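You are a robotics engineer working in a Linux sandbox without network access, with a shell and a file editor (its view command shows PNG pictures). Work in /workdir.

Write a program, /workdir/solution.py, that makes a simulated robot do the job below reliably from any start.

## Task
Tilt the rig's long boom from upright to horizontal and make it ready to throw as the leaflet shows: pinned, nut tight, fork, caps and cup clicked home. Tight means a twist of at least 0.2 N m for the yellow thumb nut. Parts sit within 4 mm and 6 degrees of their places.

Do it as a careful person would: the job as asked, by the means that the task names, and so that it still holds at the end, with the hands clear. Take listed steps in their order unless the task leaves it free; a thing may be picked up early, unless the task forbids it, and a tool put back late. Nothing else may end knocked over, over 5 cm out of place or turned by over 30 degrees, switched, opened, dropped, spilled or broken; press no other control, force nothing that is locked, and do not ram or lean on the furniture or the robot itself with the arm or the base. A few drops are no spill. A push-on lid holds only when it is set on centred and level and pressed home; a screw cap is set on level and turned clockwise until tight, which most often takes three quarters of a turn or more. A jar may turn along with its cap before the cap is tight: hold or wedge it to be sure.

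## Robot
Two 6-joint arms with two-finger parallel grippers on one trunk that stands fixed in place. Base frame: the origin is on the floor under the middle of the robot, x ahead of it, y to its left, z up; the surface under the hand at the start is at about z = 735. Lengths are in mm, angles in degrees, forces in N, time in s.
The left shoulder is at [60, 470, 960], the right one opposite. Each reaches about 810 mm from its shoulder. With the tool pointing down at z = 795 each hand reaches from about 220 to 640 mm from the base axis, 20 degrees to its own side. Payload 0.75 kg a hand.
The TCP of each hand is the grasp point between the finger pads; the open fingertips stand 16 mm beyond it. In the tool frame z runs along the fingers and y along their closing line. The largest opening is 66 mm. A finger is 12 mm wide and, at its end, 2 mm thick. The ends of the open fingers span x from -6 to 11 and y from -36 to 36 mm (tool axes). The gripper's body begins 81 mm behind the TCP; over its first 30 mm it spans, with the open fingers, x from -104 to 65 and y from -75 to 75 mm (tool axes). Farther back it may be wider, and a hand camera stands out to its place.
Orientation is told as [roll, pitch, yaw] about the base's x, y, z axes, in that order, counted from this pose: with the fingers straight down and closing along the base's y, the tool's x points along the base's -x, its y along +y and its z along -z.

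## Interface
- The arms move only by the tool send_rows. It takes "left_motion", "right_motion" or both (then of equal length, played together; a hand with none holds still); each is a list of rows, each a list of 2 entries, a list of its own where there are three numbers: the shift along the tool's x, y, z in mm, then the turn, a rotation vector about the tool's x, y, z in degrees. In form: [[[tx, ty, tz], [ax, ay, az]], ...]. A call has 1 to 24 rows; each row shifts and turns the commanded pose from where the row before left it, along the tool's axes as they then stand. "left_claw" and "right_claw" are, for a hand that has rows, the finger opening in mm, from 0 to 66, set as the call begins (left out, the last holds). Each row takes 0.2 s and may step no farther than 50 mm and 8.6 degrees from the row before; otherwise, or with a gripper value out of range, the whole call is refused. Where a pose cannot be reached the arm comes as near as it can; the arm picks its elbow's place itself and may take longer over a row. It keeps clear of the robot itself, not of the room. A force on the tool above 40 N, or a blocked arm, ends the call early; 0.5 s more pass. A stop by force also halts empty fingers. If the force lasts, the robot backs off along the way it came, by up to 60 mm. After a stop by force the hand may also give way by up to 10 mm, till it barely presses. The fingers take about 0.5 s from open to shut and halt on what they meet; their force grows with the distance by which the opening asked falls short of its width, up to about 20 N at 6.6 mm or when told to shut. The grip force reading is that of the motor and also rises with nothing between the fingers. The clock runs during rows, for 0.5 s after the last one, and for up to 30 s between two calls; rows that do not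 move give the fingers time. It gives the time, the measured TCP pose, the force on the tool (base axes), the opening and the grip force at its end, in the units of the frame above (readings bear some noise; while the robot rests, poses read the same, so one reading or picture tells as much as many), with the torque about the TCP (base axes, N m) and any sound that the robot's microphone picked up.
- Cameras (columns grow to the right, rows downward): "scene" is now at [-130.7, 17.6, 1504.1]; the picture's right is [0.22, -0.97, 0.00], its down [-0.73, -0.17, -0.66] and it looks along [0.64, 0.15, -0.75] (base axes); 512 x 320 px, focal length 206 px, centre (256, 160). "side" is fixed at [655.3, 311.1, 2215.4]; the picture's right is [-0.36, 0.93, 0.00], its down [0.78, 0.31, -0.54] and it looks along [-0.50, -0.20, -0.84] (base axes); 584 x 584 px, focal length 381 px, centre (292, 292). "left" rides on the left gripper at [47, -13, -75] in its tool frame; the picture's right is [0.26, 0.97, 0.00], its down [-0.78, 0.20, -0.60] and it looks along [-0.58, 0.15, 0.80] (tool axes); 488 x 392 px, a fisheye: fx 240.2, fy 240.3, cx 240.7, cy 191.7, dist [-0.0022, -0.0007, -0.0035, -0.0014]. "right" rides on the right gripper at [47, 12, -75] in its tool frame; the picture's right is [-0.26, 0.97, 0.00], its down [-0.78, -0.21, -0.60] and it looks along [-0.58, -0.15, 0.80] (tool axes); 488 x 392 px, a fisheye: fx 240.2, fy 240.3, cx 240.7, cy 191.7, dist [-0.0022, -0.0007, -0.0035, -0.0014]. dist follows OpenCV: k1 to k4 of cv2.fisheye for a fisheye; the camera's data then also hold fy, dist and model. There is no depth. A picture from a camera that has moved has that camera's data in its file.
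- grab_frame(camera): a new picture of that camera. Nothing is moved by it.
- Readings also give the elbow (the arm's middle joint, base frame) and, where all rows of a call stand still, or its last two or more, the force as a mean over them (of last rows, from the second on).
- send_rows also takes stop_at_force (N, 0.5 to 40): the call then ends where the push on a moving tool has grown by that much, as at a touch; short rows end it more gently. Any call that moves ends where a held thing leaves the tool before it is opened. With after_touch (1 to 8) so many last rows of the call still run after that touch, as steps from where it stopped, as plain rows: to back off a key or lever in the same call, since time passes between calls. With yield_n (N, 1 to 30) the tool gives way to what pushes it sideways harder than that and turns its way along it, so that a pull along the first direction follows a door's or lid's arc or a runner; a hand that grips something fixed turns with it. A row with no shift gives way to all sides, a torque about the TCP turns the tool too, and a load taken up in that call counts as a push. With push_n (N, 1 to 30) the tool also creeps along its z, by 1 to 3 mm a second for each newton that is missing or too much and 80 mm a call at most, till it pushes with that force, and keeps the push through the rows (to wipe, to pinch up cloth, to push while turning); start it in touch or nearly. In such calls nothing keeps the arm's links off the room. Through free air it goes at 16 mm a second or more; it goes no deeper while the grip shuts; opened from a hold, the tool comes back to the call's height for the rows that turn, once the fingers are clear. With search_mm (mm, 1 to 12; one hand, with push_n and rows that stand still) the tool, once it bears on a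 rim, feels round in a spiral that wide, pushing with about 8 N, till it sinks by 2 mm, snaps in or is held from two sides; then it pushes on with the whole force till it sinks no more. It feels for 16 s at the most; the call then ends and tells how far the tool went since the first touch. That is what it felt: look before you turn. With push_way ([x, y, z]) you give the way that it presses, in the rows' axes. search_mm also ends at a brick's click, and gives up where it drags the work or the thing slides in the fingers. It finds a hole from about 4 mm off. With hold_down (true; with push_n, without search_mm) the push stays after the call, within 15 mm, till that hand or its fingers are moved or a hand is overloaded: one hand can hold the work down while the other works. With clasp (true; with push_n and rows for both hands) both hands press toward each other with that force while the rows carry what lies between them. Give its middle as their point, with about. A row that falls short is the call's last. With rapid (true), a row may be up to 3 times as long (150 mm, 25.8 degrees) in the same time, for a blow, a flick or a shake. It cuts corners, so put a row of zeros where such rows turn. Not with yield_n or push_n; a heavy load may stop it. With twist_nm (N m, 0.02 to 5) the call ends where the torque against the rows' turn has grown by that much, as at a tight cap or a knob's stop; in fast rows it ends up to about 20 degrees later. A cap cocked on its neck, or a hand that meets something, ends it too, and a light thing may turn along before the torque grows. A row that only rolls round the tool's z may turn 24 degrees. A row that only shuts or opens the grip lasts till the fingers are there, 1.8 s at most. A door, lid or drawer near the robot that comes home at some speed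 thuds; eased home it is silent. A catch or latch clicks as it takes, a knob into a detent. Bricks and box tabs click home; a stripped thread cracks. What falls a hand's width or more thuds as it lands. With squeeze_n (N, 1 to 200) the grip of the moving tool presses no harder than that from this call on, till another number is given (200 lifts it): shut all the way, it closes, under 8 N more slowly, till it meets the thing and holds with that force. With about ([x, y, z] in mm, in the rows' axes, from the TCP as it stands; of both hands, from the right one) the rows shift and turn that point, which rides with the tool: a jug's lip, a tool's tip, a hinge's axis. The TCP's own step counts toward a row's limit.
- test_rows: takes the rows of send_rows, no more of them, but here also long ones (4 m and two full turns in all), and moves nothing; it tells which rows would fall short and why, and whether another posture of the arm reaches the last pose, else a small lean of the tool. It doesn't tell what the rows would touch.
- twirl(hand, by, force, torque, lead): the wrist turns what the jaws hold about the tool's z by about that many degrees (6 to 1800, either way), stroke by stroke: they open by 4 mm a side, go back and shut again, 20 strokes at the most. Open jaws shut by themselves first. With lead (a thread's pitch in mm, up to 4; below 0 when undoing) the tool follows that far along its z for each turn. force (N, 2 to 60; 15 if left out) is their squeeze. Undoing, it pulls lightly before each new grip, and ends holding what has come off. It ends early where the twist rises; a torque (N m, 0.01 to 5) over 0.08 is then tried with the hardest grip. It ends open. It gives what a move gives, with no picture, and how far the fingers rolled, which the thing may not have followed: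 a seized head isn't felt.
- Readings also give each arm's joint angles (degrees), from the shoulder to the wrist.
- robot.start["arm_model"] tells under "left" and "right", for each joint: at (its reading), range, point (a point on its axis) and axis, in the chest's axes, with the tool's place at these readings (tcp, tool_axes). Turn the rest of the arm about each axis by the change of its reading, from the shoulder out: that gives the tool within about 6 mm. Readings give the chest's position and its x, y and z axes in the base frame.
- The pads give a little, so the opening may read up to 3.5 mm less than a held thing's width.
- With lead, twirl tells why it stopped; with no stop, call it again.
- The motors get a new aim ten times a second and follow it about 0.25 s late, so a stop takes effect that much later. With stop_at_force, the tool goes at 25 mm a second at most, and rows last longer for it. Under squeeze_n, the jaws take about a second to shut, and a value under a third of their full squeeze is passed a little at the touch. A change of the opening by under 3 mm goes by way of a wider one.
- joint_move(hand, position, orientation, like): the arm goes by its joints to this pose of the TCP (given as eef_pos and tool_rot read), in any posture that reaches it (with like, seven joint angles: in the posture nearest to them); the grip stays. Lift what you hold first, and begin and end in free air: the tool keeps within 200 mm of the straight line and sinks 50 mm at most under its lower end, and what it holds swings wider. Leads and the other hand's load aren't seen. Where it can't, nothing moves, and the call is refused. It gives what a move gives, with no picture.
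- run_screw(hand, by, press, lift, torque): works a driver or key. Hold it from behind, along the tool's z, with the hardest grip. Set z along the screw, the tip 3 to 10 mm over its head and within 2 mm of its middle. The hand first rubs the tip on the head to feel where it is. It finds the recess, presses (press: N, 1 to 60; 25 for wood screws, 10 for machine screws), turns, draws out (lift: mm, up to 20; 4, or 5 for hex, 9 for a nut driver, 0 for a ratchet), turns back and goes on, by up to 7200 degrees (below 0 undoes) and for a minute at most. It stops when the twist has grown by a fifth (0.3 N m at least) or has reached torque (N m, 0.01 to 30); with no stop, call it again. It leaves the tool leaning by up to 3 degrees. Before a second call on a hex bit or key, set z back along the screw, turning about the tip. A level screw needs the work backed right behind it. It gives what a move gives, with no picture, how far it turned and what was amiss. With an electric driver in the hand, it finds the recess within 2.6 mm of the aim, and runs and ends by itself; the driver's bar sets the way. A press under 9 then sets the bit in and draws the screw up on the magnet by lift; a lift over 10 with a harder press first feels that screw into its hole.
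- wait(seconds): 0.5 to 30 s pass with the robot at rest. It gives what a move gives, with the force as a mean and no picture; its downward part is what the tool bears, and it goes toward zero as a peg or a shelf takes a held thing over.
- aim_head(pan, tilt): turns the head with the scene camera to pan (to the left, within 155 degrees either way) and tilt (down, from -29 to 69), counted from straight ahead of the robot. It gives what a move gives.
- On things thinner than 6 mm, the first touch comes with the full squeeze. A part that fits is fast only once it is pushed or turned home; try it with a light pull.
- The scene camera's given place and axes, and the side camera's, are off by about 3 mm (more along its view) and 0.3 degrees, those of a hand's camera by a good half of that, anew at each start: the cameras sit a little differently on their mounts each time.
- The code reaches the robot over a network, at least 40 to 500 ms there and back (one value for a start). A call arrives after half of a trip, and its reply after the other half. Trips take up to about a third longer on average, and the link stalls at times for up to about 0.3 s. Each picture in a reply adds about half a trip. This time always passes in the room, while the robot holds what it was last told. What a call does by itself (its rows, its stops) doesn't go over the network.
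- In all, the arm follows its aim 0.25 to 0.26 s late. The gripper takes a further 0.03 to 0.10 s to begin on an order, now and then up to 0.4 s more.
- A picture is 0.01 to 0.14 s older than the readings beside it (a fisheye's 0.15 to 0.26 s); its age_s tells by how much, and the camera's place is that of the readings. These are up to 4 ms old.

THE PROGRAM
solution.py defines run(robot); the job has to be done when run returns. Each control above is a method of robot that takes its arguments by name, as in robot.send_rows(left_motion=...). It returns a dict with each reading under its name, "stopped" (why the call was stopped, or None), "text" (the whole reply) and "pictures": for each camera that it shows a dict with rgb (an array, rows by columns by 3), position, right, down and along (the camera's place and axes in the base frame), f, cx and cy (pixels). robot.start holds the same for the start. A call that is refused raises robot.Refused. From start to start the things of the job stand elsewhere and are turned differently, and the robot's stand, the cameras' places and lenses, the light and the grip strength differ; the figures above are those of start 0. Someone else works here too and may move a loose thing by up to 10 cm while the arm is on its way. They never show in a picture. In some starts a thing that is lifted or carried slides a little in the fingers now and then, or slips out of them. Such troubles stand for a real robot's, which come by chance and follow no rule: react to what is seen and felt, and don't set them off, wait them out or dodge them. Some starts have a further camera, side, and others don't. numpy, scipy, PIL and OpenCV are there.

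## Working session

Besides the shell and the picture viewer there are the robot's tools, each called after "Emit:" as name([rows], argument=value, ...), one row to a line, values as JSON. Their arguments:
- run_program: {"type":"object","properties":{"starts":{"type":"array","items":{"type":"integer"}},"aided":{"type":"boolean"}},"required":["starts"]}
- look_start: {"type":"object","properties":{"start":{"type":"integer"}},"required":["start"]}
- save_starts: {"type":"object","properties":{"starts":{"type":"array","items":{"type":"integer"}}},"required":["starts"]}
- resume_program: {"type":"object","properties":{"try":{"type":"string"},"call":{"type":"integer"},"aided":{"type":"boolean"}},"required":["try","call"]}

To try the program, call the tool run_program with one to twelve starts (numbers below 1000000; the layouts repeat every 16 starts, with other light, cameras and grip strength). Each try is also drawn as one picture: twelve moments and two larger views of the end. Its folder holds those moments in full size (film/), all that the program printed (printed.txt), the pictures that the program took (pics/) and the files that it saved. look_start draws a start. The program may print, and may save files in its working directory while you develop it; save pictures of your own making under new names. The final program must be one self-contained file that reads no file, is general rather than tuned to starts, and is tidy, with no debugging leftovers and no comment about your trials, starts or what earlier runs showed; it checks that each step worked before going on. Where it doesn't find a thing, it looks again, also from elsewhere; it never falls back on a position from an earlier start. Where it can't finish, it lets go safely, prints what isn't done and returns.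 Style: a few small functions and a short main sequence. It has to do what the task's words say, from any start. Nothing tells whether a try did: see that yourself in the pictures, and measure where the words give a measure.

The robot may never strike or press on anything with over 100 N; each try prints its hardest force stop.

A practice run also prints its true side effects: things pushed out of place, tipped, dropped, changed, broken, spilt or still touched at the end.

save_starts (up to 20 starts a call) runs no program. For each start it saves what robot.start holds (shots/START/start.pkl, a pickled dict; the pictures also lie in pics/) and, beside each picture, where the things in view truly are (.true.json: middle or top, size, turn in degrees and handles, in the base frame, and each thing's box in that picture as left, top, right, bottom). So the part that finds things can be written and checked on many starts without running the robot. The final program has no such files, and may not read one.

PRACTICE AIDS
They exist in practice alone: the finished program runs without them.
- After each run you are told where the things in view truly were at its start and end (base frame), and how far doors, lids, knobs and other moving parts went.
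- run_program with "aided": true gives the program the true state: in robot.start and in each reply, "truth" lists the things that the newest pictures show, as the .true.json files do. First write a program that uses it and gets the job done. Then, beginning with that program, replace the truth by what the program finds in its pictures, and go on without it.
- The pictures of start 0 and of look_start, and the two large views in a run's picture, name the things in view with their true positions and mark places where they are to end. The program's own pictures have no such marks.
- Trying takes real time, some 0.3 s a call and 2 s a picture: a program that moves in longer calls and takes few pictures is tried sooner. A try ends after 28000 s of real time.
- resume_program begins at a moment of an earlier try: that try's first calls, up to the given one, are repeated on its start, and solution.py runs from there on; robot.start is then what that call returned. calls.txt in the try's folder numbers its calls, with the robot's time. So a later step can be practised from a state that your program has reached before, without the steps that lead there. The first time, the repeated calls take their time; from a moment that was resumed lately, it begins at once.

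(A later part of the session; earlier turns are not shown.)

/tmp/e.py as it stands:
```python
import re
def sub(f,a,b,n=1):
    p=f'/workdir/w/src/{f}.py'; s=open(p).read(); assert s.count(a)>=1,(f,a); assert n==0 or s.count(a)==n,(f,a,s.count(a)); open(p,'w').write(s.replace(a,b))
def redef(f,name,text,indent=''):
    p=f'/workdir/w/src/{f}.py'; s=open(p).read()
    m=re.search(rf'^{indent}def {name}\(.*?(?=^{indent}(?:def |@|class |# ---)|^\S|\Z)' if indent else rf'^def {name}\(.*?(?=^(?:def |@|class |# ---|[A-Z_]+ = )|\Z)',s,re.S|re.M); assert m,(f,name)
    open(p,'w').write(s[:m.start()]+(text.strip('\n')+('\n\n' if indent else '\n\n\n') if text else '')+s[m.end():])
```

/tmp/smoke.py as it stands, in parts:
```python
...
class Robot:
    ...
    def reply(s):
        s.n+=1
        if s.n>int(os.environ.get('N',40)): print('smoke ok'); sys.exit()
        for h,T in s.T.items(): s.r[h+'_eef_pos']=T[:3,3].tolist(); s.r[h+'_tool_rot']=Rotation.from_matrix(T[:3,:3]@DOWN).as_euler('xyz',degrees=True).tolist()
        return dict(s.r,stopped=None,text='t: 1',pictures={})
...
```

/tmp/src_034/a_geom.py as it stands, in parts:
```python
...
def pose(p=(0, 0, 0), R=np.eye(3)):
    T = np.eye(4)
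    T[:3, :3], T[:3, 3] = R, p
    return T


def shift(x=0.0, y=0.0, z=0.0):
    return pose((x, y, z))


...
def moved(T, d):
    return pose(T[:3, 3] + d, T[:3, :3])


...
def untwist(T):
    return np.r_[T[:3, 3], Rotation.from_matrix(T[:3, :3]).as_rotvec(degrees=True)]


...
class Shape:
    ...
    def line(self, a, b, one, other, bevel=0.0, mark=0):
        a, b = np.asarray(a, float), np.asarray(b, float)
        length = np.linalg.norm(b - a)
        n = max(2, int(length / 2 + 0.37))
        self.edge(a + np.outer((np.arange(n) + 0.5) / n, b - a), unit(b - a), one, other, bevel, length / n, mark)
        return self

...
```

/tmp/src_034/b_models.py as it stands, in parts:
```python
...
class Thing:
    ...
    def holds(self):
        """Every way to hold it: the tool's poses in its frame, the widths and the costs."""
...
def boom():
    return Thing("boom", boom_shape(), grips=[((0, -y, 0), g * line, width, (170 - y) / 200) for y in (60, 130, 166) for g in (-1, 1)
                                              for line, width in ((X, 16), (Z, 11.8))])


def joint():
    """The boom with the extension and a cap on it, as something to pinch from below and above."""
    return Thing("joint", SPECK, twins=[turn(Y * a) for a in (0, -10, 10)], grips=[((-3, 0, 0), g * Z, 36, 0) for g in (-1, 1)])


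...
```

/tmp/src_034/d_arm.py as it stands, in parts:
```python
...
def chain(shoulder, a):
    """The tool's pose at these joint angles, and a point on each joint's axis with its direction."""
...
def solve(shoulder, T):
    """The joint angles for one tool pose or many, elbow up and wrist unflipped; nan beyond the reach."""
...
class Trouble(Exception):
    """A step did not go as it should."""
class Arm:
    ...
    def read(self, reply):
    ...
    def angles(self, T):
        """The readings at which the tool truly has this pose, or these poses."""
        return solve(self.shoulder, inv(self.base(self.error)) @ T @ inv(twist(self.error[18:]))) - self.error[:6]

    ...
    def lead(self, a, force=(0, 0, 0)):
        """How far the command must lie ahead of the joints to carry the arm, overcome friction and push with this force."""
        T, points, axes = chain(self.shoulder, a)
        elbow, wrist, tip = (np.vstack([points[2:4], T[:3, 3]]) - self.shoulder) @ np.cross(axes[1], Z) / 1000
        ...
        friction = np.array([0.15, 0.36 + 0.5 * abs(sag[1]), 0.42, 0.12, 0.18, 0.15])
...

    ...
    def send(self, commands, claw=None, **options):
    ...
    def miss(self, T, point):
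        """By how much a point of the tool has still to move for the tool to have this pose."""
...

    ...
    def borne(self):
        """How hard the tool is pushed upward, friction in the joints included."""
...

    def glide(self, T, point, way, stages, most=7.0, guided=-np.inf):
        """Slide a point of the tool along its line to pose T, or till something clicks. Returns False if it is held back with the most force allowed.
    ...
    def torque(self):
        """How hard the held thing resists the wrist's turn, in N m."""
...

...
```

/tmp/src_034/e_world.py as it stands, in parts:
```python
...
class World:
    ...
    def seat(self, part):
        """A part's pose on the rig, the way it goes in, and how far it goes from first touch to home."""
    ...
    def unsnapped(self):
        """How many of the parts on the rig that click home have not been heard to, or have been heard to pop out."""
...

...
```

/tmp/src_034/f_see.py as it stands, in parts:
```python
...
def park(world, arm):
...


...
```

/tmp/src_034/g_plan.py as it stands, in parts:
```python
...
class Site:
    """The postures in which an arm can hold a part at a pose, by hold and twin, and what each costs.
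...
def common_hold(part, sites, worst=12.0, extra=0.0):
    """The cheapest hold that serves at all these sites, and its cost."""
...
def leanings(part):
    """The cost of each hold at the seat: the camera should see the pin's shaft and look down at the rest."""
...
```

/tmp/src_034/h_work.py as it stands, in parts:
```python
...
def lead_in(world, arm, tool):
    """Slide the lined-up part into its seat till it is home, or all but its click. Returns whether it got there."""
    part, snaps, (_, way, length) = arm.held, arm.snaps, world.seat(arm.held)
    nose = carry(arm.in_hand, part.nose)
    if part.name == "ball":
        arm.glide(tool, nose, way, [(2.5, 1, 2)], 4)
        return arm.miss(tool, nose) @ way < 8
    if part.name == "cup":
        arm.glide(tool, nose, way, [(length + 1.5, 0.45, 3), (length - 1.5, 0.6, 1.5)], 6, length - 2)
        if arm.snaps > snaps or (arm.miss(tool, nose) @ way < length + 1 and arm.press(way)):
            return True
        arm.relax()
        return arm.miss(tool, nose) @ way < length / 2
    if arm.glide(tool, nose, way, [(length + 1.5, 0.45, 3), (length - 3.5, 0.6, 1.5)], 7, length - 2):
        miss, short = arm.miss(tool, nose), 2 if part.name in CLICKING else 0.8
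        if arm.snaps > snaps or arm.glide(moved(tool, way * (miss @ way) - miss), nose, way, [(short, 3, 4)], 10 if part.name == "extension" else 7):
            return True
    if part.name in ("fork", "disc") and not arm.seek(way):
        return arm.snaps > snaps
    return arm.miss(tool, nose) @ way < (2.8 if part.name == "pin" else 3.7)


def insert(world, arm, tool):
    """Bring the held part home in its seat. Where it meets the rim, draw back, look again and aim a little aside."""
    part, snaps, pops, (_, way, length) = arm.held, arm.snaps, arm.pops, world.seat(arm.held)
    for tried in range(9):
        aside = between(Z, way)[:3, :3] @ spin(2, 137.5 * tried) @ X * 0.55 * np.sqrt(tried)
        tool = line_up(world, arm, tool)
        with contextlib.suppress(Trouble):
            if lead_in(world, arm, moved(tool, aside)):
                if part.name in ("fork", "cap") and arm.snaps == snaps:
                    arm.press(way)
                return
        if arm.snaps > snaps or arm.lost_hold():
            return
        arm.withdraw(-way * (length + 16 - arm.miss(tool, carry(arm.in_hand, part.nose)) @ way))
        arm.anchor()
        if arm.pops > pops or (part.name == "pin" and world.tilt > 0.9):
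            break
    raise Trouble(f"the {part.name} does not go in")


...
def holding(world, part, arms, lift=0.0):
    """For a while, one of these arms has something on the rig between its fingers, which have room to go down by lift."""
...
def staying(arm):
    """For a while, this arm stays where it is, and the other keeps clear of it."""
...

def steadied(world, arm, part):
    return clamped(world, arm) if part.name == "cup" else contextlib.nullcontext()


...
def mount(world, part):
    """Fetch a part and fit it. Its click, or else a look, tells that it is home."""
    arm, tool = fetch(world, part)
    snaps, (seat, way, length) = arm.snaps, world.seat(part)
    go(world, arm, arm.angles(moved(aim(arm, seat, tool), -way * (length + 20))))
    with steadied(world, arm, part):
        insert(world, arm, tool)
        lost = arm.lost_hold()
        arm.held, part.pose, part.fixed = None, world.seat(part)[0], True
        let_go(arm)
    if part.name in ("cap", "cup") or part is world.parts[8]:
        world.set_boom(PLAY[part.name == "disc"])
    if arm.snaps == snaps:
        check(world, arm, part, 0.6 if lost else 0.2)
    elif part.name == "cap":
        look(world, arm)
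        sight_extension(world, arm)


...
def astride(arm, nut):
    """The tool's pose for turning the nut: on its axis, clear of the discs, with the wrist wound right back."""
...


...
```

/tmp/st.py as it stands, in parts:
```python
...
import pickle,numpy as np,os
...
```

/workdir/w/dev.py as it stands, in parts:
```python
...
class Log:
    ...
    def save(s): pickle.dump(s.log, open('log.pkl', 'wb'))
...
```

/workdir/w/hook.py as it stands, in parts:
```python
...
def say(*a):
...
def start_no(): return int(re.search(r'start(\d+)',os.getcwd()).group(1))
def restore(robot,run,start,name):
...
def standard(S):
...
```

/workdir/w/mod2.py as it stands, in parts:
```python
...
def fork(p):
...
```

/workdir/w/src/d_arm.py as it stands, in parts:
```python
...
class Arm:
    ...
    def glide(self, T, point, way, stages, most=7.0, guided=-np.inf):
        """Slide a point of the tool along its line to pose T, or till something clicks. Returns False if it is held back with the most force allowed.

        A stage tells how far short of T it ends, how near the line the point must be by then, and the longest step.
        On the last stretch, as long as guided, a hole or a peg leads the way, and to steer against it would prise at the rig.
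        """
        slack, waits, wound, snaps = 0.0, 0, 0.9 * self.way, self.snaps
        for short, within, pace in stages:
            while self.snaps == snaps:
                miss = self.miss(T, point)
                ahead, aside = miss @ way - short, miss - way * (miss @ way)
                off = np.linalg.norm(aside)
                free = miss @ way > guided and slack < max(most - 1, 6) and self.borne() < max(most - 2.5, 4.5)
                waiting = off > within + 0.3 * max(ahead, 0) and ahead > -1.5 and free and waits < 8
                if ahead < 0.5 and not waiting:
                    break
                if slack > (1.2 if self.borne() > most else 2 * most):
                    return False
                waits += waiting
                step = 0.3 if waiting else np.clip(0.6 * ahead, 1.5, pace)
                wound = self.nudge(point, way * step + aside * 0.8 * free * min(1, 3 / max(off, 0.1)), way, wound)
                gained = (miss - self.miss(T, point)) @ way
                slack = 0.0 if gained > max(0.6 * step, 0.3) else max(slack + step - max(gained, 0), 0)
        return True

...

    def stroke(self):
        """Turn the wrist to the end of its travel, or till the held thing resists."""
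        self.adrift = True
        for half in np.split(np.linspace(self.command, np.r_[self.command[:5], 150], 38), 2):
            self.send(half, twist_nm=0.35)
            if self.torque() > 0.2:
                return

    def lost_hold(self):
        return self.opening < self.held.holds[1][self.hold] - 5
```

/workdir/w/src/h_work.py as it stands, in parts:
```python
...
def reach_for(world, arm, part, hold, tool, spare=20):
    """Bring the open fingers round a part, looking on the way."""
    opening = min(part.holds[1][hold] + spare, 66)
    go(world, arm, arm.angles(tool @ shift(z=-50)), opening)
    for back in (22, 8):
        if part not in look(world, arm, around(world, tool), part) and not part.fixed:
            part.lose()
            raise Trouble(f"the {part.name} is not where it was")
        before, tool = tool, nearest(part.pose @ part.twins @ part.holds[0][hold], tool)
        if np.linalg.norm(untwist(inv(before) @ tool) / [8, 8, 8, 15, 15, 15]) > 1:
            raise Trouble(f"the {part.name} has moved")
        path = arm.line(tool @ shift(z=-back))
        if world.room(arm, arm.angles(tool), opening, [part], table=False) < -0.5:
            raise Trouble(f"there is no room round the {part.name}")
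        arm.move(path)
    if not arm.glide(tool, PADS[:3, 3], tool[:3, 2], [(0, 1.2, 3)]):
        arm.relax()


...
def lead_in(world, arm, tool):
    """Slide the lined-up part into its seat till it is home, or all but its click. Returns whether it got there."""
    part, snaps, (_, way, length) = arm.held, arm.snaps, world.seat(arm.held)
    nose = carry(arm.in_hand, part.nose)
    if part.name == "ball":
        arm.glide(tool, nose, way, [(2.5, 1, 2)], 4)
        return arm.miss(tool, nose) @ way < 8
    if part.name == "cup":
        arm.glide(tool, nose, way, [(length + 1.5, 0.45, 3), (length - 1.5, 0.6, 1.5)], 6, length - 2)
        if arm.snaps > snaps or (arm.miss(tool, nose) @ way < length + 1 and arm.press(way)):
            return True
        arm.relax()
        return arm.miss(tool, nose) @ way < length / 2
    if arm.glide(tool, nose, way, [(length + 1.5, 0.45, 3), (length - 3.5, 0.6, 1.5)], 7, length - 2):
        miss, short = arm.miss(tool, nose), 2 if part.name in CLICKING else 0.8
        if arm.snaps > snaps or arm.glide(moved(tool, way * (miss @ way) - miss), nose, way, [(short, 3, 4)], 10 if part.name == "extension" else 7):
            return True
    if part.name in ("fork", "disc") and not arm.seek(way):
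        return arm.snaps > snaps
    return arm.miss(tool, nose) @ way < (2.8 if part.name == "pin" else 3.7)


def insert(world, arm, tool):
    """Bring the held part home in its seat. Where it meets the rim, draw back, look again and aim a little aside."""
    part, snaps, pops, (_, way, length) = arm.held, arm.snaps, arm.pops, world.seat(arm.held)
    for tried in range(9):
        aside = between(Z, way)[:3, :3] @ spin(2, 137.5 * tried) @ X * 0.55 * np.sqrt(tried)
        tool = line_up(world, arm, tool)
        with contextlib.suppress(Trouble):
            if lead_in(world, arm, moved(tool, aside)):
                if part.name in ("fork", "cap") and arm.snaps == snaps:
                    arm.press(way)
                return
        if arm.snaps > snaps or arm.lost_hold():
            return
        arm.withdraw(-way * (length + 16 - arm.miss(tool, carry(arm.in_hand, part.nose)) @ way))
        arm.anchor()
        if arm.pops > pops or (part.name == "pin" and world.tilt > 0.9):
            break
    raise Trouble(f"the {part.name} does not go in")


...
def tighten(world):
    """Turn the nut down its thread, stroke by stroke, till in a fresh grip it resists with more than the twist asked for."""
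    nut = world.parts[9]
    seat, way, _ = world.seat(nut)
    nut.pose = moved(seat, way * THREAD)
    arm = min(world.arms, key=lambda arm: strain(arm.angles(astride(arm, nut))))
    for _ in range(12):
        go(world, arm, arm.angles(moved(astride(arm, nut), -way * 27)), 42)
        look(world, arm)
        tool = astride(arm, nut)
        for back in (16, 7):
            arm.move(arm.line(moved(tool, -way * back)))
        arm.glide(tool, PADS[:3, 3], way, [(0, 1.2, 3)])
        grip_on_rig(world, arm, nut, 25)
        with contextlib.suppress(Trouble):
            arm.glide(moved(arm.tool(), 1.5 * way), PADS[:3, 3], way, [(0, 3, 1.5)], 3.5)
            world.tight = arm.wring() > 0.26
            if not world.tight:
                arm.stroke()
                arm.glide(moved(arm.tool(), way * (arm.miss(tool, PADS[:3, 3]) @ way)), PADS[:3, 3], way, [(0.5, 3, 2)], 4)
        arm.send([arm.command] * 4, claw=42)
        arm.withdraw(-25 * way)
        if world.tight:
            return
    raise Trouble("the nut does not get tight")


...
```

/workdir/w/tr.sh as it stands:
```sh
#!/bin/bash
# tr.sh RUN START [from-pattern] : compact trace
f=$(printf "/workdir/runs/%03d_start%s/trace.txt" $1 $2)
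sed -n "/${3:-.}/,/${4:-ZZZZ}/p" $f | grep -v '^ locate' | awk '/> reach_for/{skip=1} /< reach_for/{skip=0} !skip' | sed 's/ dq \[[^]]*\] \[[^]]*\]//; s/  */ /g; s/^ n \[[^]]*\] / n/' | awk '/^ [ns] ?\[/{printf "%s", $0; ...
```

```bash
cd /workdir/w; python - <<'EOF'
exec(open('/tmp/e.py').read())
redef('d_arm','press','''
    def press(self, way, rim=np.inf):
        """Push straight along this way, harder and harder, till something clicks. Returns whether it did.

        The shoulder and the elbow stick most, so they are urged on by as much as they fall behind the line.
        It gives up where more than the force rim builds up before the part sinks, or where it sinks too far.
        """
        start, snaps, urge, sunk = self.tool(), self.snaps, np.zeros(6), 0.0
        onward = self.angles(moved(start, way)) - self.a
        self.way = np.where(np.abs(onward) > 0.015, np.sign(onward), self.way)
        for force in np.r_[2.5:13:1.3, 13, 13]:
            a = self.angles(moved(start, way * (sunk + 0.3)))
            urge = np.clip(urge + (a - self.a) * self.way * [0, 0.9, 0.5, 0, 0, 0], 0, 1.5)
            self.send([a + self.lead(a, force * way) + urge * self.way] * 2)
            sunk = -self.miss(start, PADS[:3, 3]) @ way
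            if self.snaps > snaps or sunk > 12 or self.borne() > rim + 2 * sunk:
                break
        return self.snaps > snaps
''','    ')
redef('d_arm','relax','''
    def relax(self, force=(0, 0, 0)):
        """Stop pushing on what the tool touches, or push with only this force."""
        self.way = np.zeros(6)
        aim = self.a + self.lead(self.a, force)
        self.send([(self.command + aim) / 2, aim, aim])

    def settle(self, T, way):
        """Let the hand gently down again if it has risen from pose T."""
        self.glide(moved(self.tool(), way * (self.miss(T, PADS[:3, 3]) @ way)), PADS[:3, 3], way, [(0.3, 3, 1.5)], 3.5)
''','    ')
sub('h_work','''    if not arm.glide(tool, PADS[:3, 3], tool[:3, 2], [(0, 1.2, 3)]):
''','''    if not arm.glide(tool, PADS[:3, 3], tool[:3, 2], [(0, 1.2, 3)]) or arm.borne() > 8:
''')
sub('h_work','''        with contextlib.suppress(Trouble):
            arm.glide(moved(arm.tool(), 1.5 * way), PADS[:3, 3], way, [(0, 3, 1.5)], 3.5)
''','''        with contextlib.suppress(Trouble):
            tool = arm.tool()
            arm.relax(3 * way)
            arm.settle(tool, way)
''')
sub('h_work','''                arm.glide(moved(arm.tool(), way * (arm.miss(tool, PADS[:3, 3]) @ way)), PADS[:3, 3], way, [(0.5, 3, 2)], 4)
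''','''                arm.settle(tool, way)
''')
sub('h_work','''length + 1 and arm.press(way)):''','''length + 1 and arm.press(way, 9)):''')
sub('h_work','''        return arm.miss(tool, nose) @ way < length / 2
''','''        return abs(arm.miss(tool, nose) @ way + 0.5) < length / 2 + 0.5
''')
EOF
ls /workdir/runs/034_start102 | grep -v '^cp_\|^o[0-9]' | head -20; ls /workdir/runs/034_start102/film; ./tr.sh 34 102 '##### tighten' | cut -c1-200 | head -60
```

```text
calls.txt
film
film.png
log.pkl
pics
printed.txt
shot0006.pkl
shot0010.pkl
shot0014.pkl
shot0022.pkl
shot0026.pkl
shot0030.pkl
shot0034.pkl
shot0041.pkl
shot0045.pkl
shot0052.pkl
shot0056.pkl
shot0062.pkl
shot0068.pkl
shot0072.pkl
00_0s.png
01_59s.png
02_118s.png
03_221s.png
04_341s.png
05_525s.png
06_767s.png
07_947s.png
08_1172s.png
09_1518s.png
10_1875s.png
11_2219s.png
##### tighten
 mv [ -5.6 -16.3 -16.8] miss [ 0.3 -0.3 -2.2] F [1.5, 0.1, 2.6] o 41.6
 anchor [-0.1 -0.1 -1.3] 
look left 88 2.7s [ -36. 43. 49. -1. 87. -150.] 
 mv [ 0.6 -0.1 -11.7] miss [ 0.7 -0.3 0.2] F [2.9, -1.6, 2.6] o 41.6
 mv [ 0.7 -0.5 -8.8] miss [ 0.3 -0.2 0.5] F [2.2, -2.9, 3.4] o 41.6
 glide 0 [ 0.3 -0.3 -6.5] rot [-0.1 0. 0.1]
 n[ 0. 0.2 -1.6] 4 n[ 0.4 0.1 -0.2] 2
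 glide -> True
 glide 0 [ 0. -0. -1.5] rot [0. 0. 0.]
 n[-0. -0. -1.5] 8
 glide -> False
 wring 0.07 lag 0.2 j6 -144 o 24.1 [-9.9, 7.0, 3.0]
 HEARD left ['heard: pop'] None 24.1
 glide 0.5 [-0. 0.1 6.7] rot [0. 0. 0.]
 glide -> True
 mv [-0. 0.5 25. ] miss [0.5 0.3 1. ] F [-1.1, 0.2, -5.3] o 42.6
 anchor [0.2 0.1 0.6] 
 mv [ 0.3 -0.8 8.5] miss [-1.4 2.6 2.1] F [-1.2, 2.2, 0.9] o 42.6
 anchor [-0.9 0.4 -1.6] 
look left 89 2.3s [ -36. 44. 48. -1. 87. -150.] 
 mv [-0.1 1.9 -5.9] miss [ 0.2 0.5 -3.5] F [14.6, -10.8, 0.7] o 42.6
 mv [ 0.2 0.3 -12.5] miss [0.7 0.1 4.2] F [-7.2, 5.3, -0.1] o 42.6
 glide 0 [ 0.6 -0. -2.7] rot [ 0.3 0.4 -0. ]
 n[ 0.6 -0. -2.4] 3 n[ 1.1 -0.3 2.6] 1
 glide -> True
 relax [-0.4 0. -0.2] [-7.1, 6.1, -3.8] o 0.0
 mv [ 0.5 0.5 45. ] miss [-1.1 0.3 4.7] F [-13.8, 9.1, -3.8] o 36.6
 TROUBLE the nut is not between the fingers
look left 90 1.9s [ -36. 45. 43. -1. 91. -150.] 
 refit nut [-0.2 0.1 0.1 -0. -0.1 0. ] 0.02 1.00 -3
 TROUBLE the nut is not on the rig
!!! Mishap: the nut is not on the rig.
== end False t 1307 call 792 tilt 1.1
##### click_home
 mv [ -60.5 -123.8 -15.4] miss [-1.2 0.9 -0.4] F [4.5, -6.0, -1.2] o 66.0
 anchor [-0.2 0.2 0. ] 
look left 91 1.9s [-54. 38. 63. 15. 60. -30.] nut* 0.05:165 bal 0.35:176
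== end True t 1316 call 796 tilt 58.0
##### mount fork
 mv [-87.6 -45.3 -4.6] miss [ 0.5 -0.7 2.7] F [-0.4, -2.1, 3.5] o 66.0
 anchor [-0.2 0.5 -1.7] 
look left 92 3.1s [-58. 31. 77. -3. 45. -15.] nut 0.05:165 bal* 0.30:176
 mv [ -0.3 126.7 1.9] miss [-0.6 0.5 4.6] F [-7.8, 9.6, -2.2] o 66.0
 anchor [ 0.4 -0. -0.1] 
look left 93 2.4s [-53. 37. 64. 4. 92. 14.] nut* 0.15:171 bal* 0.34:175
 mv [79.1 24.7 17.1] miss [ 1.7 -0.5 -1.8] F [9.4, -7.5, 0.1] o 66.0
 anchor [ 0.4 -0.2 0.2] 
look left 94 2.5s [-37. 25. 82. -14. 61. 33.] nut* 0.15:171 bal 0.34:175
 mv [89.1 10.7 17.6] miss [3.2 0.8 0. ] F [-10.7, 6.2, -2.2] o 66.0
 anchor [ 2.7 1.7 -1.7] 
look left 95 2.2s [-32. 34. 64. -10. 64. 49.] nut 0.15:171 bal 0.34:175
 mv [-258.6 360.7 62.8] miss [1.3 0.4 2.3] F [7.1, -0.5, 0.8] o 66.0
 anchor [-0.5 1.2 0. ] 
 mv [223.2 257.8 -93.8] miss [ 2.2 0.3 -0. ] F [-10.3, -6.7, -2.2] o 65.7
 anchor [ 1.7 0.9 -0.9] 
look right 96 1.9s [ 33. 35. 67. -13. 85. -45.] nut 0.15:171 bal 0.34:175
 mv [ -30.5 -144. 4.5] miss [-0.1 1. -3. ] F [9.7, 2.7, -1.3] o 65.7
 anchor [ 0.5 0.1 -0.3] 
look right 97 1.9s [ 14. 17. 94. -5. 72. -51.] nut 0.15:171 bal 0.34:175
```

View /workdir/runs/034_start102/film.png

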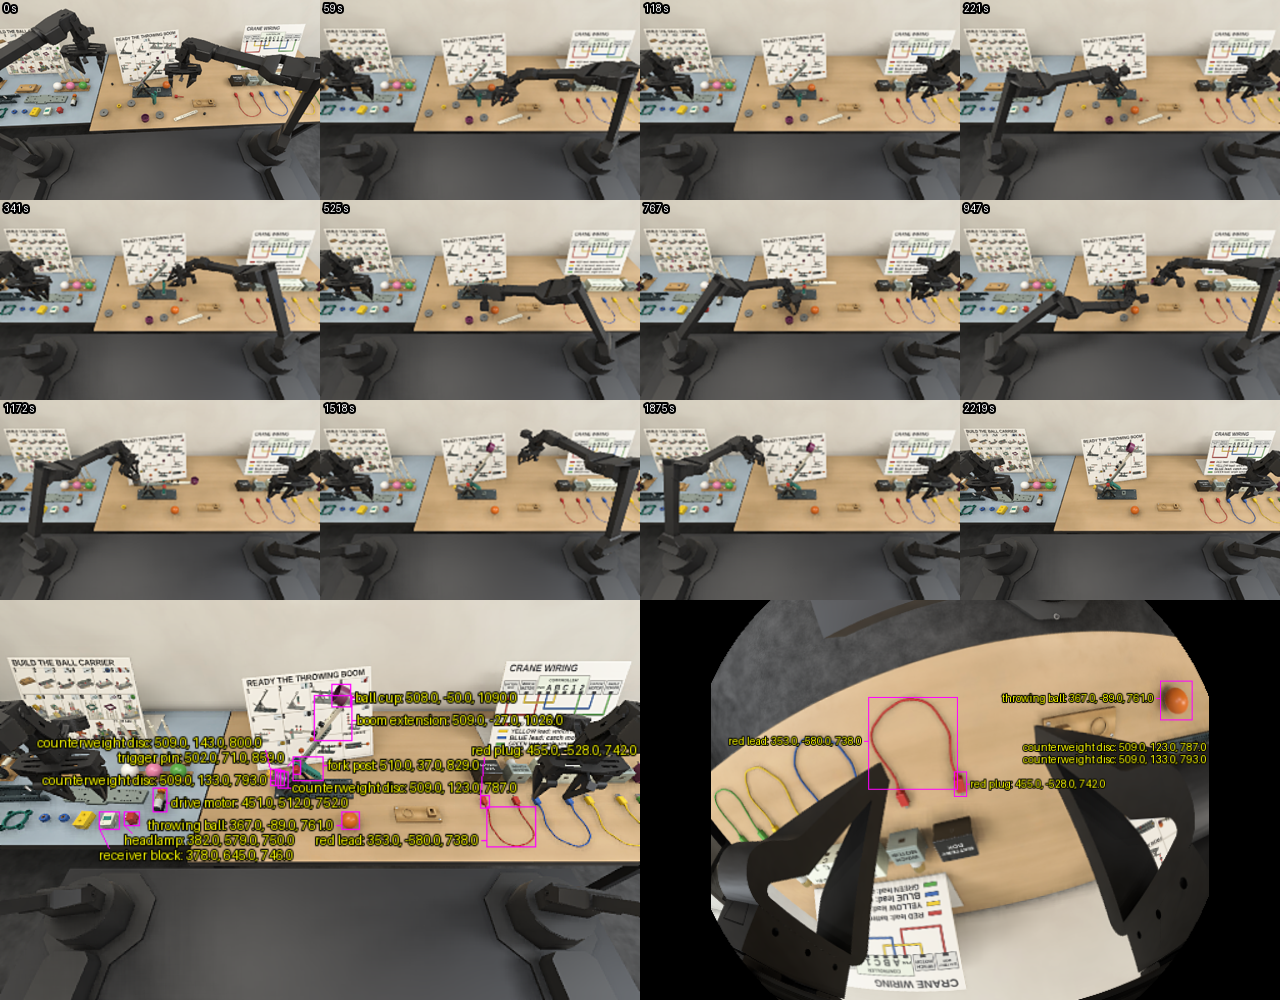

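```bash
cd /workdir/runs; for f in $(grep -l 'heard: pop' 0[23]*/trace.txt); do awk -v f=$f '/^#####/{s=$0} /HEARD.*pop/{print f, s, $0}' $f; done | cut -c1-160; cd ../w; sed -n '/^def go/,/^def look/p' src/f_see.py; sed -n '/^def park/,/^def [a-z]*(w/p' src/f_see.py | head -20
```

```text
027_start18/trace.txt ##### mount cup   HEARD right ['heard: pop, pop'] None 44.7
027_start18/trace.txt ##### click_home   HEARD right ['heard: pop, pop'] 0.0 9.0
027_start18/trace.txt ##### click_home   HEARD right ['heard: pop, pop, pop'] 0.0 9.0
027_start18/trace.txt ##### click_home   HEARD right ['heard: pop, pop'] 0.0 9.3
027_start18/trace.txt ##### click_home   HEARD right ['heard: pop, pop'] 0.0 9.0
027_start18/trace.txt ##### click_home   HEARD right ['heard: pop, pop, thud'] 0.0 8.9
027_start21/trace.txt ##### mount cup   HEARD right ['heard: pop, pop'] 0.0 32.5
027_start21/trace.txt ##### click_home   HEARD right ['heard: pop, pop'] 0.0 32.7
027_start23/trace.txt ##### mount cup   HEARD right ['heard: pop, pop'] 0.0 32.7
027_start30/trace.txt ##### mount cup   HEARD right ['heard: pop'] None 44.0
028_start22/trace.txt ##### mount cup   HEARD right ['heard: pop'] None 44.0
028_start22/trace.txt ##### mount cup   HEARD right ['heard: pop'] None 43.8
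028_start22/trace.txt ##### mount cup   HEARD right ['heard: pop'] None 44.8
028_start22/trace.txt ##### mount cup   HEARD right ['heard: pop'] None 43.7
028_start22/trace.txt ##### click_home   HEARD right ['heard: pop'] None 43.6
028_start22/trace.txt ##### mount cup   HEARD right ['heard: pop, pop'] None 43.9
028_start32/trace.txt ##### mount cup   HEARD right ['heard: pop'] None 44.5
028_start32/trace.txt ##### click_home   HEARD right ['heard: pop'] None 43.9
028_start32/trace.txt ##### click_home   HEARD right ['heard: pop, snap'] None 43.9
031_start41/trace.txt ##### mount pin   HEARD left ['heard: pop'] None 16.8
033_start109/trace.txt ##### mount nut   HEARD left ['heard: pop'] None 24.1
033_start93/trace.txt ##### mount nut   HEARD left ['heard: pop'] None 24.4
034_start102/trace.txt ##### tighten   HEARD left ['heard: pop'] None 24.1
034_start108/trace.txt ##### mount cap   HEARD right ['heard: pop'] 25.6 25.7
034_start98/trace.txt ##### click_home   HEARD right ['heard: pop'] None 4.7
034_start98/trace.txt ##### mount cup   HEARD right ['heard: pop'] None 43.7
034_start98/trace.txt ##### mount cup   HEARD left ['heard: pop'] 52.2 52.0
def go(world, arm, goal, claw=None):
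    """Take the arm through free air to a posture, after the other arm has made way."""
    for other in world.arms:
        if other is not arm and other.body.pose is None:
            park(world, other)
    travel(world, arm, goal, claw)


def travel(world, arm, goal, claw=None):
    if arm.adrift:
        arm.anchor()
    path = route(world, arm, goal, max(arm.opening, claw or 0))
    arm.move(path, 25 if arm.held else 36, claw=claw)
    arm.anchor()


def park(world, arm):
    if np.abs(arm.a - arm.home).max() > 6:
        travel(world, arm, arm.home)


def inspect(world, points, arms):
    """Look at these points from the best place that one of these arms reaches. Returns that arm."""
    goal, worth, arm = max([(*vantage(world, arm, points, np.ones(len(points)), 230), arm) for arm in arms], key=lambda one: one[1])
    if worth > 0:
        go(world, arm, goal, 66)
    look(world, arm, world.loose())
    return arm


def survey(world, parts, near=None, merit=CLEAR, looks=12):
    """Look round the table, first near this place, till these parts have shown clearly."""
    if all(part.merit >= merit for part in parts):
        return
    points = table_grid(30).reshape(-1, 3) + 12 * Z
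    points = points[world.in_zone(points, 5) & (np.linalg.norm(points - world.rig.pose[:3, 3], axis=1) < world.range)]
    points = points[[world.gap(SPECK, pose(point), world.loose(), 0) >= 0 for point in points]]
    unseen = np.exp(-np.linalg.norm(points - (world.rig.middle() if near is None else near), axis=1) / (400 if near is None else 100))
    for _ in range(looks):
        missing = [part for part in parts if part.merit < merit]
        if not missing:
            return
        hints = np.array([part.middle() for part in missing if part.pose is not None]).reshape(-1, 3)
        weights = np.r_[unseen / unseen.sum() * (len(missing) - len(hints) + 0.1), np.ones(len(hints))]
        choices = [(*vantage(world, arm, np.vstack([points, hints]), weights, 230), arm) for arm in world.arms if not arm.held]
        goal, worth, arm = max(choices, key=lambda one: one[1] * (1 if np.abs(one[2].a - one[2].home).max() < 6 else 1.3))
        if worth > 0:
            go(world, arm, goal, 66)
            look(world, arm, world.loose())
            unseen *= 1 - 0.9 * np.minimum(outlook(world, arm, arm.a, points) / 0.8, 1) ** 2


def begin(robot):
    """Clear the head's view, find the rig and the parts, and let each arm learn its errors."""
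    world = World([Arm(robot, side) for side in ("left", "right")])
    for arm in world.arms:
        arm.learn_mount()
        arm.anchor()
        T = arm.tool()
        arm.follow([arm.angles(pose((240, T[1, 3] - 60 * arm.sign, max(T[2, 3], 1010)), T[:3, :3])), arm.home])
    for pan, tilt in ((0, 52), (12, 46), (-12, 58)):
        robot.aim_head(pan=pan, tilt=tilt)
        view = View(robot.grab_frame(camera="scene")["pictures"]["scene"])
        if find_fixtures(world, view):
            break
    else:
        raise Trouble("the rig is not to be seen")
    notice(world, view, world.parts)
    for arm, _ in itertools.product(world.arms, range(5)):
        if arm.sightings < 2:
            inspect(world, carry(world.rig.pose, world.rig.shape.points[::12]), [arm])
    survey(world, world.parts)
    return world
def park(world, arm):
    if np.abs(arm.a - arm.home).max() > 6:
        travel(world, arm, arm.home)


def inspect(world, points, arms):
```

```bash
cd /workdir/w; A='33,93,heard: pop,5,6' python - < /tmp/st.py; A='33,109,heard: pop,5,6' python - < /tmp/st.py; grep -c 'press from' ../runs/034_start98/trace.txt; ./tr.sh 34 98 '##### click_home' '== end' | sed '/== end/q' | cut -c1-260 | grep -v '^ mv\|^ anchor' | head -40
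```

```text
718 l 2  [-0.1  0.8 -1.5] [461.  151.2 900.6] [4.9, -4.0, 2.3] [0.03, 0.16, -0.06] 80.7 24.2 
719 l 2  [-0.2  0.8 -1.4] [461.4 150.9 897.9] [9.8, -7.2, 1.7] [0.21, 0.27, -0.04] 80.7 24.3 
720 l 2  [-0.4  0.9  0.7] [461.4 150.9 897.9] [11.4, -8.8, 1.1] [0.22, 0.23, 0.01] 80.7 24.3 
721 l 2  [-0.3  0.9  0.3] [461.3 151.  897.7] [16.2, -10.7, 2.1] [0.28, 0.23, -0.04] 80.5 24.3 
722 l 2  [-0.3  1.3  1.7] [461.2 151.  897.7] [18.1, -13.6, 2.7] [0.26, 0.21, -0.02] 80.5 24.3 
723 l 2  [-0.3  1.   1.5] [461.  152.5 896.2] [16.7, -13.3, -7.3] [-0.27, 0.01, 0.03] 80.1 24.4 <<<
724 l 3  [ 3.7 -7.2  0.7] [461.2 155.  894. ] [2.5, -1.3, -0.9] [0.14, 0.16, -0.11] 80.0 24.5 
725 l 4 36.5 [0. 0. 0.] [460.4 153.6 894.5] [-0.8, 2.2, -1.8] [0.0, 0.12, -0.03] 80.2 36.1 
726 l 11  [13.9 22.3 48.2] [472.3 174.5 933.1] [0.2, 0.0, -4.6] [-0.11, -0.18, 0.11] 81.4 36.1 
782 l 2  [ 0.2  0.2 -1.5] [461.3 151.4 904.6] [0.6, -1.7, 2.9] [0.0, 0.15, -0.09] 81.3 24.2 
783 l 2  [-0.4  0.9  0.7] [461.3 151.2 903.4] [4.5, -4.4, 2.8] [0.06, 0.13, -0.1] 81.2 24.2 
784 l 2  [-0.5  0.3 -1.2] [461.5 150.9 901. ] [9.6, -7.0, 3.7] [0.16, 0.15, -0.08] 81.0 24.2 
785 l 2  [-0.3  0.9  0.4] [461.5 150.9 901. ] [8.1, -7.8, 4.3] [0.13, -0.02, 0.01] 81.0 24.2 
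786 l 2  [-0.7  0.6  1.2] [461.4 151.  900.9] [14.7, -10.5, 4.8] [0.14, 0.05, -0.07] 80.9 24.2 
787 l 2  [-0.7 -0.5 -2. ] [460.9 156.5 896.4] [4.5, 0.4, -0.7] [-0.02, -0.2, 0.07] 80.4 24.1 <<<
788 l 3  [4.2 0.3 6.2] [459.8 157.4 895.6] [2.0, -0.9, -1.1] [0.03, 0.2, -0.05] 80.5 24.1 
789 l 4 36.1 [0. 0. 0.] [460.  157.5 895.7] [1.8, -0.7, -1.2] [0.01, 0.18, -0.07] 80.5 36.2 
790 l 11  [13.3 21.  49.6] [471.5 177.1 935. ] [0.3, -0.9, -3.9] [-0.1, -0.14, 0.13] 81.4 36.2 
6
##### click_home
< reach_for None 23s
 relax [ 0. -0.1 -0.1] [-1.3, -1.5, -1.6] o 36.0
< pinch None 40s
< reach_for None 16s
 relax [ 0. -0.1 0. ] [-6.3, -7.5, 0.4] o 36.8
< pinch None 30s
< reach_for None 21s
 relax [-0. 0. -0.] [-2.2, 3.6, -0.2] o 36.2
< reach_for None 24s
 HEARD right ['heard: pop'] None 4.7
 relax [0.4 0.2 2.1] [-11.3, -5.0, -4.2] o 4.7 heard: pop
 HEARD right ['heard: snap'] 58.0 58.4
 TROUBLE the cup is not between the fingers
look right 60 6.0s [ 26. 42. 53. 14. 75. 132.] 
 refit cup [ 0.5 0.3 -0.2 -1. 0.4 -0. ] 0.02 1.00 -6
 TROUBLE the cup is not on the rig
 relax [-0.2 -0. 1. ] [-2.8, 4.6, -0.8] o 35.7
!!! Mishap: the cup is not on the rig.
== end False t 966 call 515 tilt -0.1
```

```bash
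cd /workdir/w; python - <<'EOF'
exec(open('/tmp/e.py').read())
sub('d_arm','''        slack, waits, wound, snaps = 0.0, 0, 0.9 * self.way, self.snaps
        for short, within, pace in stages:
            while self.snaps == snaps:
''','''        slack, waits, wound, sounds = 0.0, 0, 0.9 * self.way, self.snaps + self.pops
        for short, within, pace in stages:
            while self.snaps + self.pops == sounds:
''')
redef('d_arm','stroke','''
    def stroke(self):
        """Turn the wrist to the end of its travel, unless the held thing resists or something pops out."""
        self.adrift, pops = True, self.pops
        for stretch in np.split(np.linspace(self.command, np.r_[self.command[:5], 150], 39), 3):
            self.send(stretch, twist_nm=0.35)
            if self.torque() > 0.2 or self.pops > pops:
                return
''','    ')
sub('h_work','''        with contextlib.suppress(Trouble):
            if lead_in(''','''        with minding_fork(world, arm):
            if lead_in(''')
sub('h_work','''        with contextlib.suppress(Trouble):
            tool = arm.tool()
''','''        with minding_fork(world, arm):
            tool = arm.tool()
''')
redef('h_work','clamped','''
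def helped(world, arm, part, lift=0.0):
    """For a while, the other arm has something on the rig between its fingers. This one stays while it comes and goes."""
    helper = world.arms[arm.sign < 0]
    arm.body.pose = arm.tool()
    try:
        with holding(world, part, [helper], lift):
            arm.body.pose = None
            helper.relax()
            with staying(helper):
                yield helper
    finally:
        with staying(arm):
            park(world, helper)


def clamped(world, arm):
    """For a while, the other arm clamps the inner cap to the boom: a push at the extension's far end would prise it off."""
    clamp = joint()
    clamp.pose = world.boom.pose @ shift(0, -148, 12)
    return helped(world, arm, clamp)


@contextlib.contextmanager
def minding_fork(world, arm):
    """A move on the rig that may be cut short.

    If a push on the boom's short end pulls the fork out, this hand keeps the boom from swinging till the other has pressed the fork home.
    """
    pops = arm.pops
    with contextlib.suppress(Trouble):
        yield
    if arm.pops > pops and (inv(world.rig.pose) @ arm.tool())[1, 3] > 0:
        arm.relax(-3 * world.rig.pose[:3, 1])
        with helped(world, arm, world.parts[0], 3) as helper:
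            helper.press(-Z)
''')
redef('h_work','steadied','')
sub('h_work','''    with steadied(world, arm, part):
''','''    with clamped(world, arm) if part.name == "cup" else contextlib.nullcontext():
''')
EOF
sed -n '/^def grip_on_rig/,/^def pinch/p' src/h_work.py; cat /tmp/smoke.py
```

```text
def grip_on_rig(world, arm, part, width):
    try:
        grip(arm, part, width)
    except Trouble:
        if part in world.parts:
            check(world, arm, part, 0.4)
        raise


@contextlib.contextmanager
def holding(world, part, arms, lift=0.0):
    """For a while, one of these arms has something on the rig between its fingers, which have room to go down by lift."""
    sites = [Site(world, arm, part, part.pose, -lift * Z, 16) for arm in arms]
    hold, _, site = min(((*common_hold(part, [site], 20, leanings(part)), site) for site in sites), key=lambda plan: plan[1])
    if hold is None:
        raise Trouble(f"the {part.name} on the rig is out of reach")
    reach_for(world, site.arm, part, hold, site.tool(hold), 16)
    grip_on_rig(world, site.arm, part, part.holds[1][hold])
    try:
        yield site.arm
    finally:
        let_go(site.arm, 16)


@contextlib.contextmanager
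def staying(arm):
    """For a while, this arm stays where it is, and the other keeps clear of it."""
    arm.body.pose = arm.tool()
    try:
        yield
    finally:
        arm.body.pose = None


@contextlib.contextmanager
def helped(world, arm, part, lift=0.0):
    """For a while, the other arm has something on the rig between its fingers. This one stays while it comes and goes."""
    helper = world.arms[arm.sign < 0]
    arm.body.pose = arm.tool()
    try:
        with holding(world, part, [helper], lift):
            arm.body.pose = None
            helper.relax()
            with staying(helper):
                yield helper
    finally:
        with staying(arm):
            park(world, helper)


def clamped(world, arm):
    """For a while, the other arm clamps the inner cap to the boom: a push at the extension's far end would prise it off."""
    clamp = joint()
    clamp.pose = world.boom.pose @ shift(0, -148, 12)
    return helped(world, arm, clamp)


@contextlib.contextmanager
def minding_fork(world, arm):
    """A move on the rig that may be cut short.

    If a push on the boom's short end pulls the fork out, this hand keeps the boom from swinging till the other has pressed the fork home.
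    """
    pops = arm.pops
    with contextlib.suppress(Trouble):
        yield
    if arm.pops > pops and (inv(world.rig.pose) @ arm.tool())[1, 3] > 0:
        arm.relax(-3 * world.rig.pose[:3, 1])
        with helped(world, arm, world.parts[0], 3) as helper:
            helper.press(-Z)


# ---------------------------------------------------------------- the leaflet's steps

def mount(world, part):
    """Fetch a part and fit it. Its click, or else a look, tells that it is home."""
    arm, tool = fetch(world, part)
    snaps, (seat, way, length) = arm.snaps, world.seat(part)
    go(world, arm, arm.angles(moved(aim(arm, seat, tool), -way * (length + 20))))
    with clamped(world, arm) if part.name == "cup" else contextlib.nullcontext():
        insert(world, arm, tool)
        lost = arm.lost_hold()
        arm.held, part.pose, part.fixed = None, world.seat(part)[0], True
        let_go(arm)
    if part.name in ("cap", "cup") or part is world.parts[8]:
        world.set_boom(PLAY[part.name == "disc"])
    if arm.snaps == snaps:
        check(world, arm, part, 0.6 if lost else 0.2)
    elif part.name == "cap":
        look(world, arm)
        sight_extension(world, arm)


def pinch(world, cap):
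# plays solution.py against a crude stand-in that echoes commands and serves recorded pictures
import sys,os,runpy,pickle,numpy as np
sys.path[:0]=['/workdir/w/src']
from d_arm import pose,twist,Rotation,DOWN
os.makedirs('/tmp/smoke_start48',exist_ok=True); os.chdir('/tmp/smoke_start48')
if os.path.exists('trace.txt'): os.remove('trace.txt')
L=pickle.load(open('/tmp/smoke_log.pkl','rb'))
pics={c:[r['pictures'] for n,k,r in L if n=='grab_frame' and k['camera']==c] for c in ('scene','left','right')}
class Robot:
    class Refused(Exception): pass
    start=L[0][2]
    def __init__(s):
        s.r={k:v for k,v in s.start.items() if k!='pictures'}; s.n=0
        s.T={h:pose(s.r[h+'_eef_pos'],Rotation.from_euler('xyz',s.r[h+'_tool_rot'],degrees=True).as_matrix()@DOWN) for h in ('left','right')}
    def reply(s):
        s.n+=1
        if s.n>int(os.environ.get('N',40)): print('smoke ok'); sys.exit()
        for h,T in s.T.items(): s.r[h+'_eef_pos']=T[:3,3].tolist(); s.r[h+'_tool_rot']=Rotation.from_matrix(T[:3,:3]@DOWN).as_euler('xyz',degrees=True).tolist()
        return dict(s.r,stopped=None,text='t: 1',pictures={})
    def send_rows(s,**k):
        for h in s.T:
            for t,w in k.get(h+'_motion',()): s.T[h]=s.T[h]@twist(np.r_[t,w])
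        return s.reply()
    def joint_move(s,hand,position,orientation,like): s.T[hand]=pose(position,Rotation.from_euler('xyz',orientation,degrees=True).as_matrix()@DOWN); return s.reply()
    def wait(s,**k): return s.reply()
    aim_head=wait
    def grab_frame(s,camera): return dict(pictures=pics[camera].pop(0),text='',stopped=None)
runpy.run_path('/workdir/solution.py')['run'](Robot())
```

```bash
cd /workdir/w; python - <<'EOF'
exec(open('/tmp/e.py').read())
sub('d_arm','''        slack, waits, wound, sounds = 0.0, 0, 0.9 * self.way, self.snaps + self.pops
        for short, within, pace in stages:
            while self.snaps + self.pops == sounds:
''','''        slack, waits, wound, snaps, pops = 0.0, 0, 0.9 * self.way, self.snaps, self.pops
        for short, within, pace in stages:
            while self.snaps == snaps:
                if self.pops > pops:
                    raise Trouble("something has popped out")
''')
sub('h_work','''    part, snaps, pops, (_, way, length) = arm.held, arm.snaps, arm.pops, world.seat(arm.held)
''','''    part, snaps, (_, way, length) = arm.held, arm.snaps, world.seat(arm.held)
''')
sub('h_work','''        if arm.pops > pops or (part.name == "pin"''','''        if world.unsnapped() > 0 or (part.name == "pin"''')
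EOF
cat > wrapper2.py <<'EOF'
import sys; sys.path[:0]=['/workdir/w','/workdir/w/src']
from hook import *
import h_work as S
standard(S)
def provoke(arm):
    pops=arm.pops; say('  PROVOKE')
    for i in range(14):
        aim=S.chain(arm.shoulder,arm.command)[0]
        arm.send([S.solve(arm.shoulder,S.moved(aim,(-0.5,0.9,-1.0)))]*2); say('   pv',arm.tool()[:3,3].round(1),arm.reply['left_wrist_force'])
        if arm.pops>pops: raise S.Trouble('something has popped out')
done=[]
if start_no()==102:
    st=S.Arm.stroke
    def stroke(arm):
        st(arm)
        if not done: done.append(1); provoke(arm)
    S.Arm.stroke=stroke
def run(robot):
    robot=Log(robot)
    try: S.run(robot)
    finally: robot.save(); say('cpu %.0f'%time.process_time())
EOF
cat > /tmp/x.py <<'EOF'
import sys; sys.path[:0]=['/workdir/w','/workdir/w/src']
from hook import *
from h_work import *
np.set_printoptions(suppress=True,linewidth=200,precision=1)
for run,s in [(34,x) for x in (103,104,106,107,108,109,110,114,38)]+[(33,x) for x in (100,101,105,95,96,97,99)]:
    W,_=restore(None,run,s,'mount9'); L,R=W.arms; nut=W.parts[9]; fork=W.parts[0]
    out=[]
    for j6 in (-150,-50,50,150):
        a=L.angles(astride(L,nut)); a[5]=j6; L.a=a; L.body.pose=L.tool()
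        site=Site(W,R,fork,fork.pose,-3*Z,16); h,c=common_hold(fork,[site],20,leanings(fork))
        out.append((round(c,1),None if h is None else untwist(fork.holds[0][h]).round().astype(int).tolist()))
    print(s,*out)
EOF
python - < /tmp/x.py
```

```text
103 (np.float64(1.2), [6, 0, 54, 0, -120, 0]) (np.float64(1.2), [6, 0, 54, 0, -120, 0]) (np.float64(1.2), [6, 0, 54, 0, -120, 0]) (np.float64(1.2), [6, 0, 54, 0, -120, 0])
104 (np.float64(1.1), [6, 0, 54, 0, -120, 0]) (np.float64(1.1), [6, 0, 54, 0, -120, 0]) (np.float64(1.1), [6, 0, 54, 0, -120, 0]) (np.float64(1.1), [6, 0, 54, 0, -120, 0])
106 (inf, None) (inf, None) (inf, None) (inf, None)
107 (inf, None) (inf, None) (inf, None) (inf, None)
108 (np.float64(1.1), [6, 0, 54, 0, -120, 0]) (np.float64(1.1), [6, 0, 54, 0, -120, 0]) (np.float64(1.1), [6, 0, 54, 0, -120, 0]) (np.float64(1.1), [6, 0, 54, 0, -120, 0])
109 (np.float64(1.1), [6, 0, 54, 0, -120, 0]) (np.float64(1.1), [6, 0, 54, 0, -120, 0]) (np.float64(1.1), [6, 0, 54, 0, -120, 0]) (np.float64(1.1), [6, 0, 54, 0, -120, 0])
110 (inf, None) (inf, None) (inf, None) (inf, None)
114 (inf, None) (inf, None) (inf, None) (inf, None)
38 (np.float64(1.1), [6, 0, 54, 0, -120, 0]) (np.float64(1.1), [6, 0, 54, 0, -120, 0]) (np.float64(1.1), [6, 0, 54, 0, -120, 0]) (np.float64(1.1), [6, 0, 54, 0, -120, 0])
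100 (np.float64(1.1), [6, 0, 54, 0, -120, 0]) (np.float64(1.1), [6, 0, 54, 0, -120, 0]) (np.float64(1.1), [6, 0, 54, 0, -120, 0]) (np.float64(1.1), [6, 0, 54, 0, -120, 0])
101 (inf, None) (inf, None) (inf, None) (inf, None)
105 (inf, None) (inf, None) (inf, None) (inf, None)
95 (inf, None) (inf, None) (inf, None) (inf, None)
96 (np.float64(1.1), [6, 0, 54, 0, -120, 0]) (np.float64(1.1), [6, 0, 54, 0, -120, 0]) (np.float64(1.1), [6, 0, 54, 0, -120, 0]) (np.float64(1.1), [6, 0, 54, 0, -120, 0])
97 (np.float64(1.1), [6, 0, 54, 0, -120, 0]) (np.float64(1.1), [6, 0, 54, 0, -120, 0]) (np.float64(1.1), [6, 0, 54, 0, -120, 0]) (np.float64(1.1), [6, 0, 54, 0, -120, 0])
99 (inf, None) (inf, None) (inf, None) (inf, None)
```

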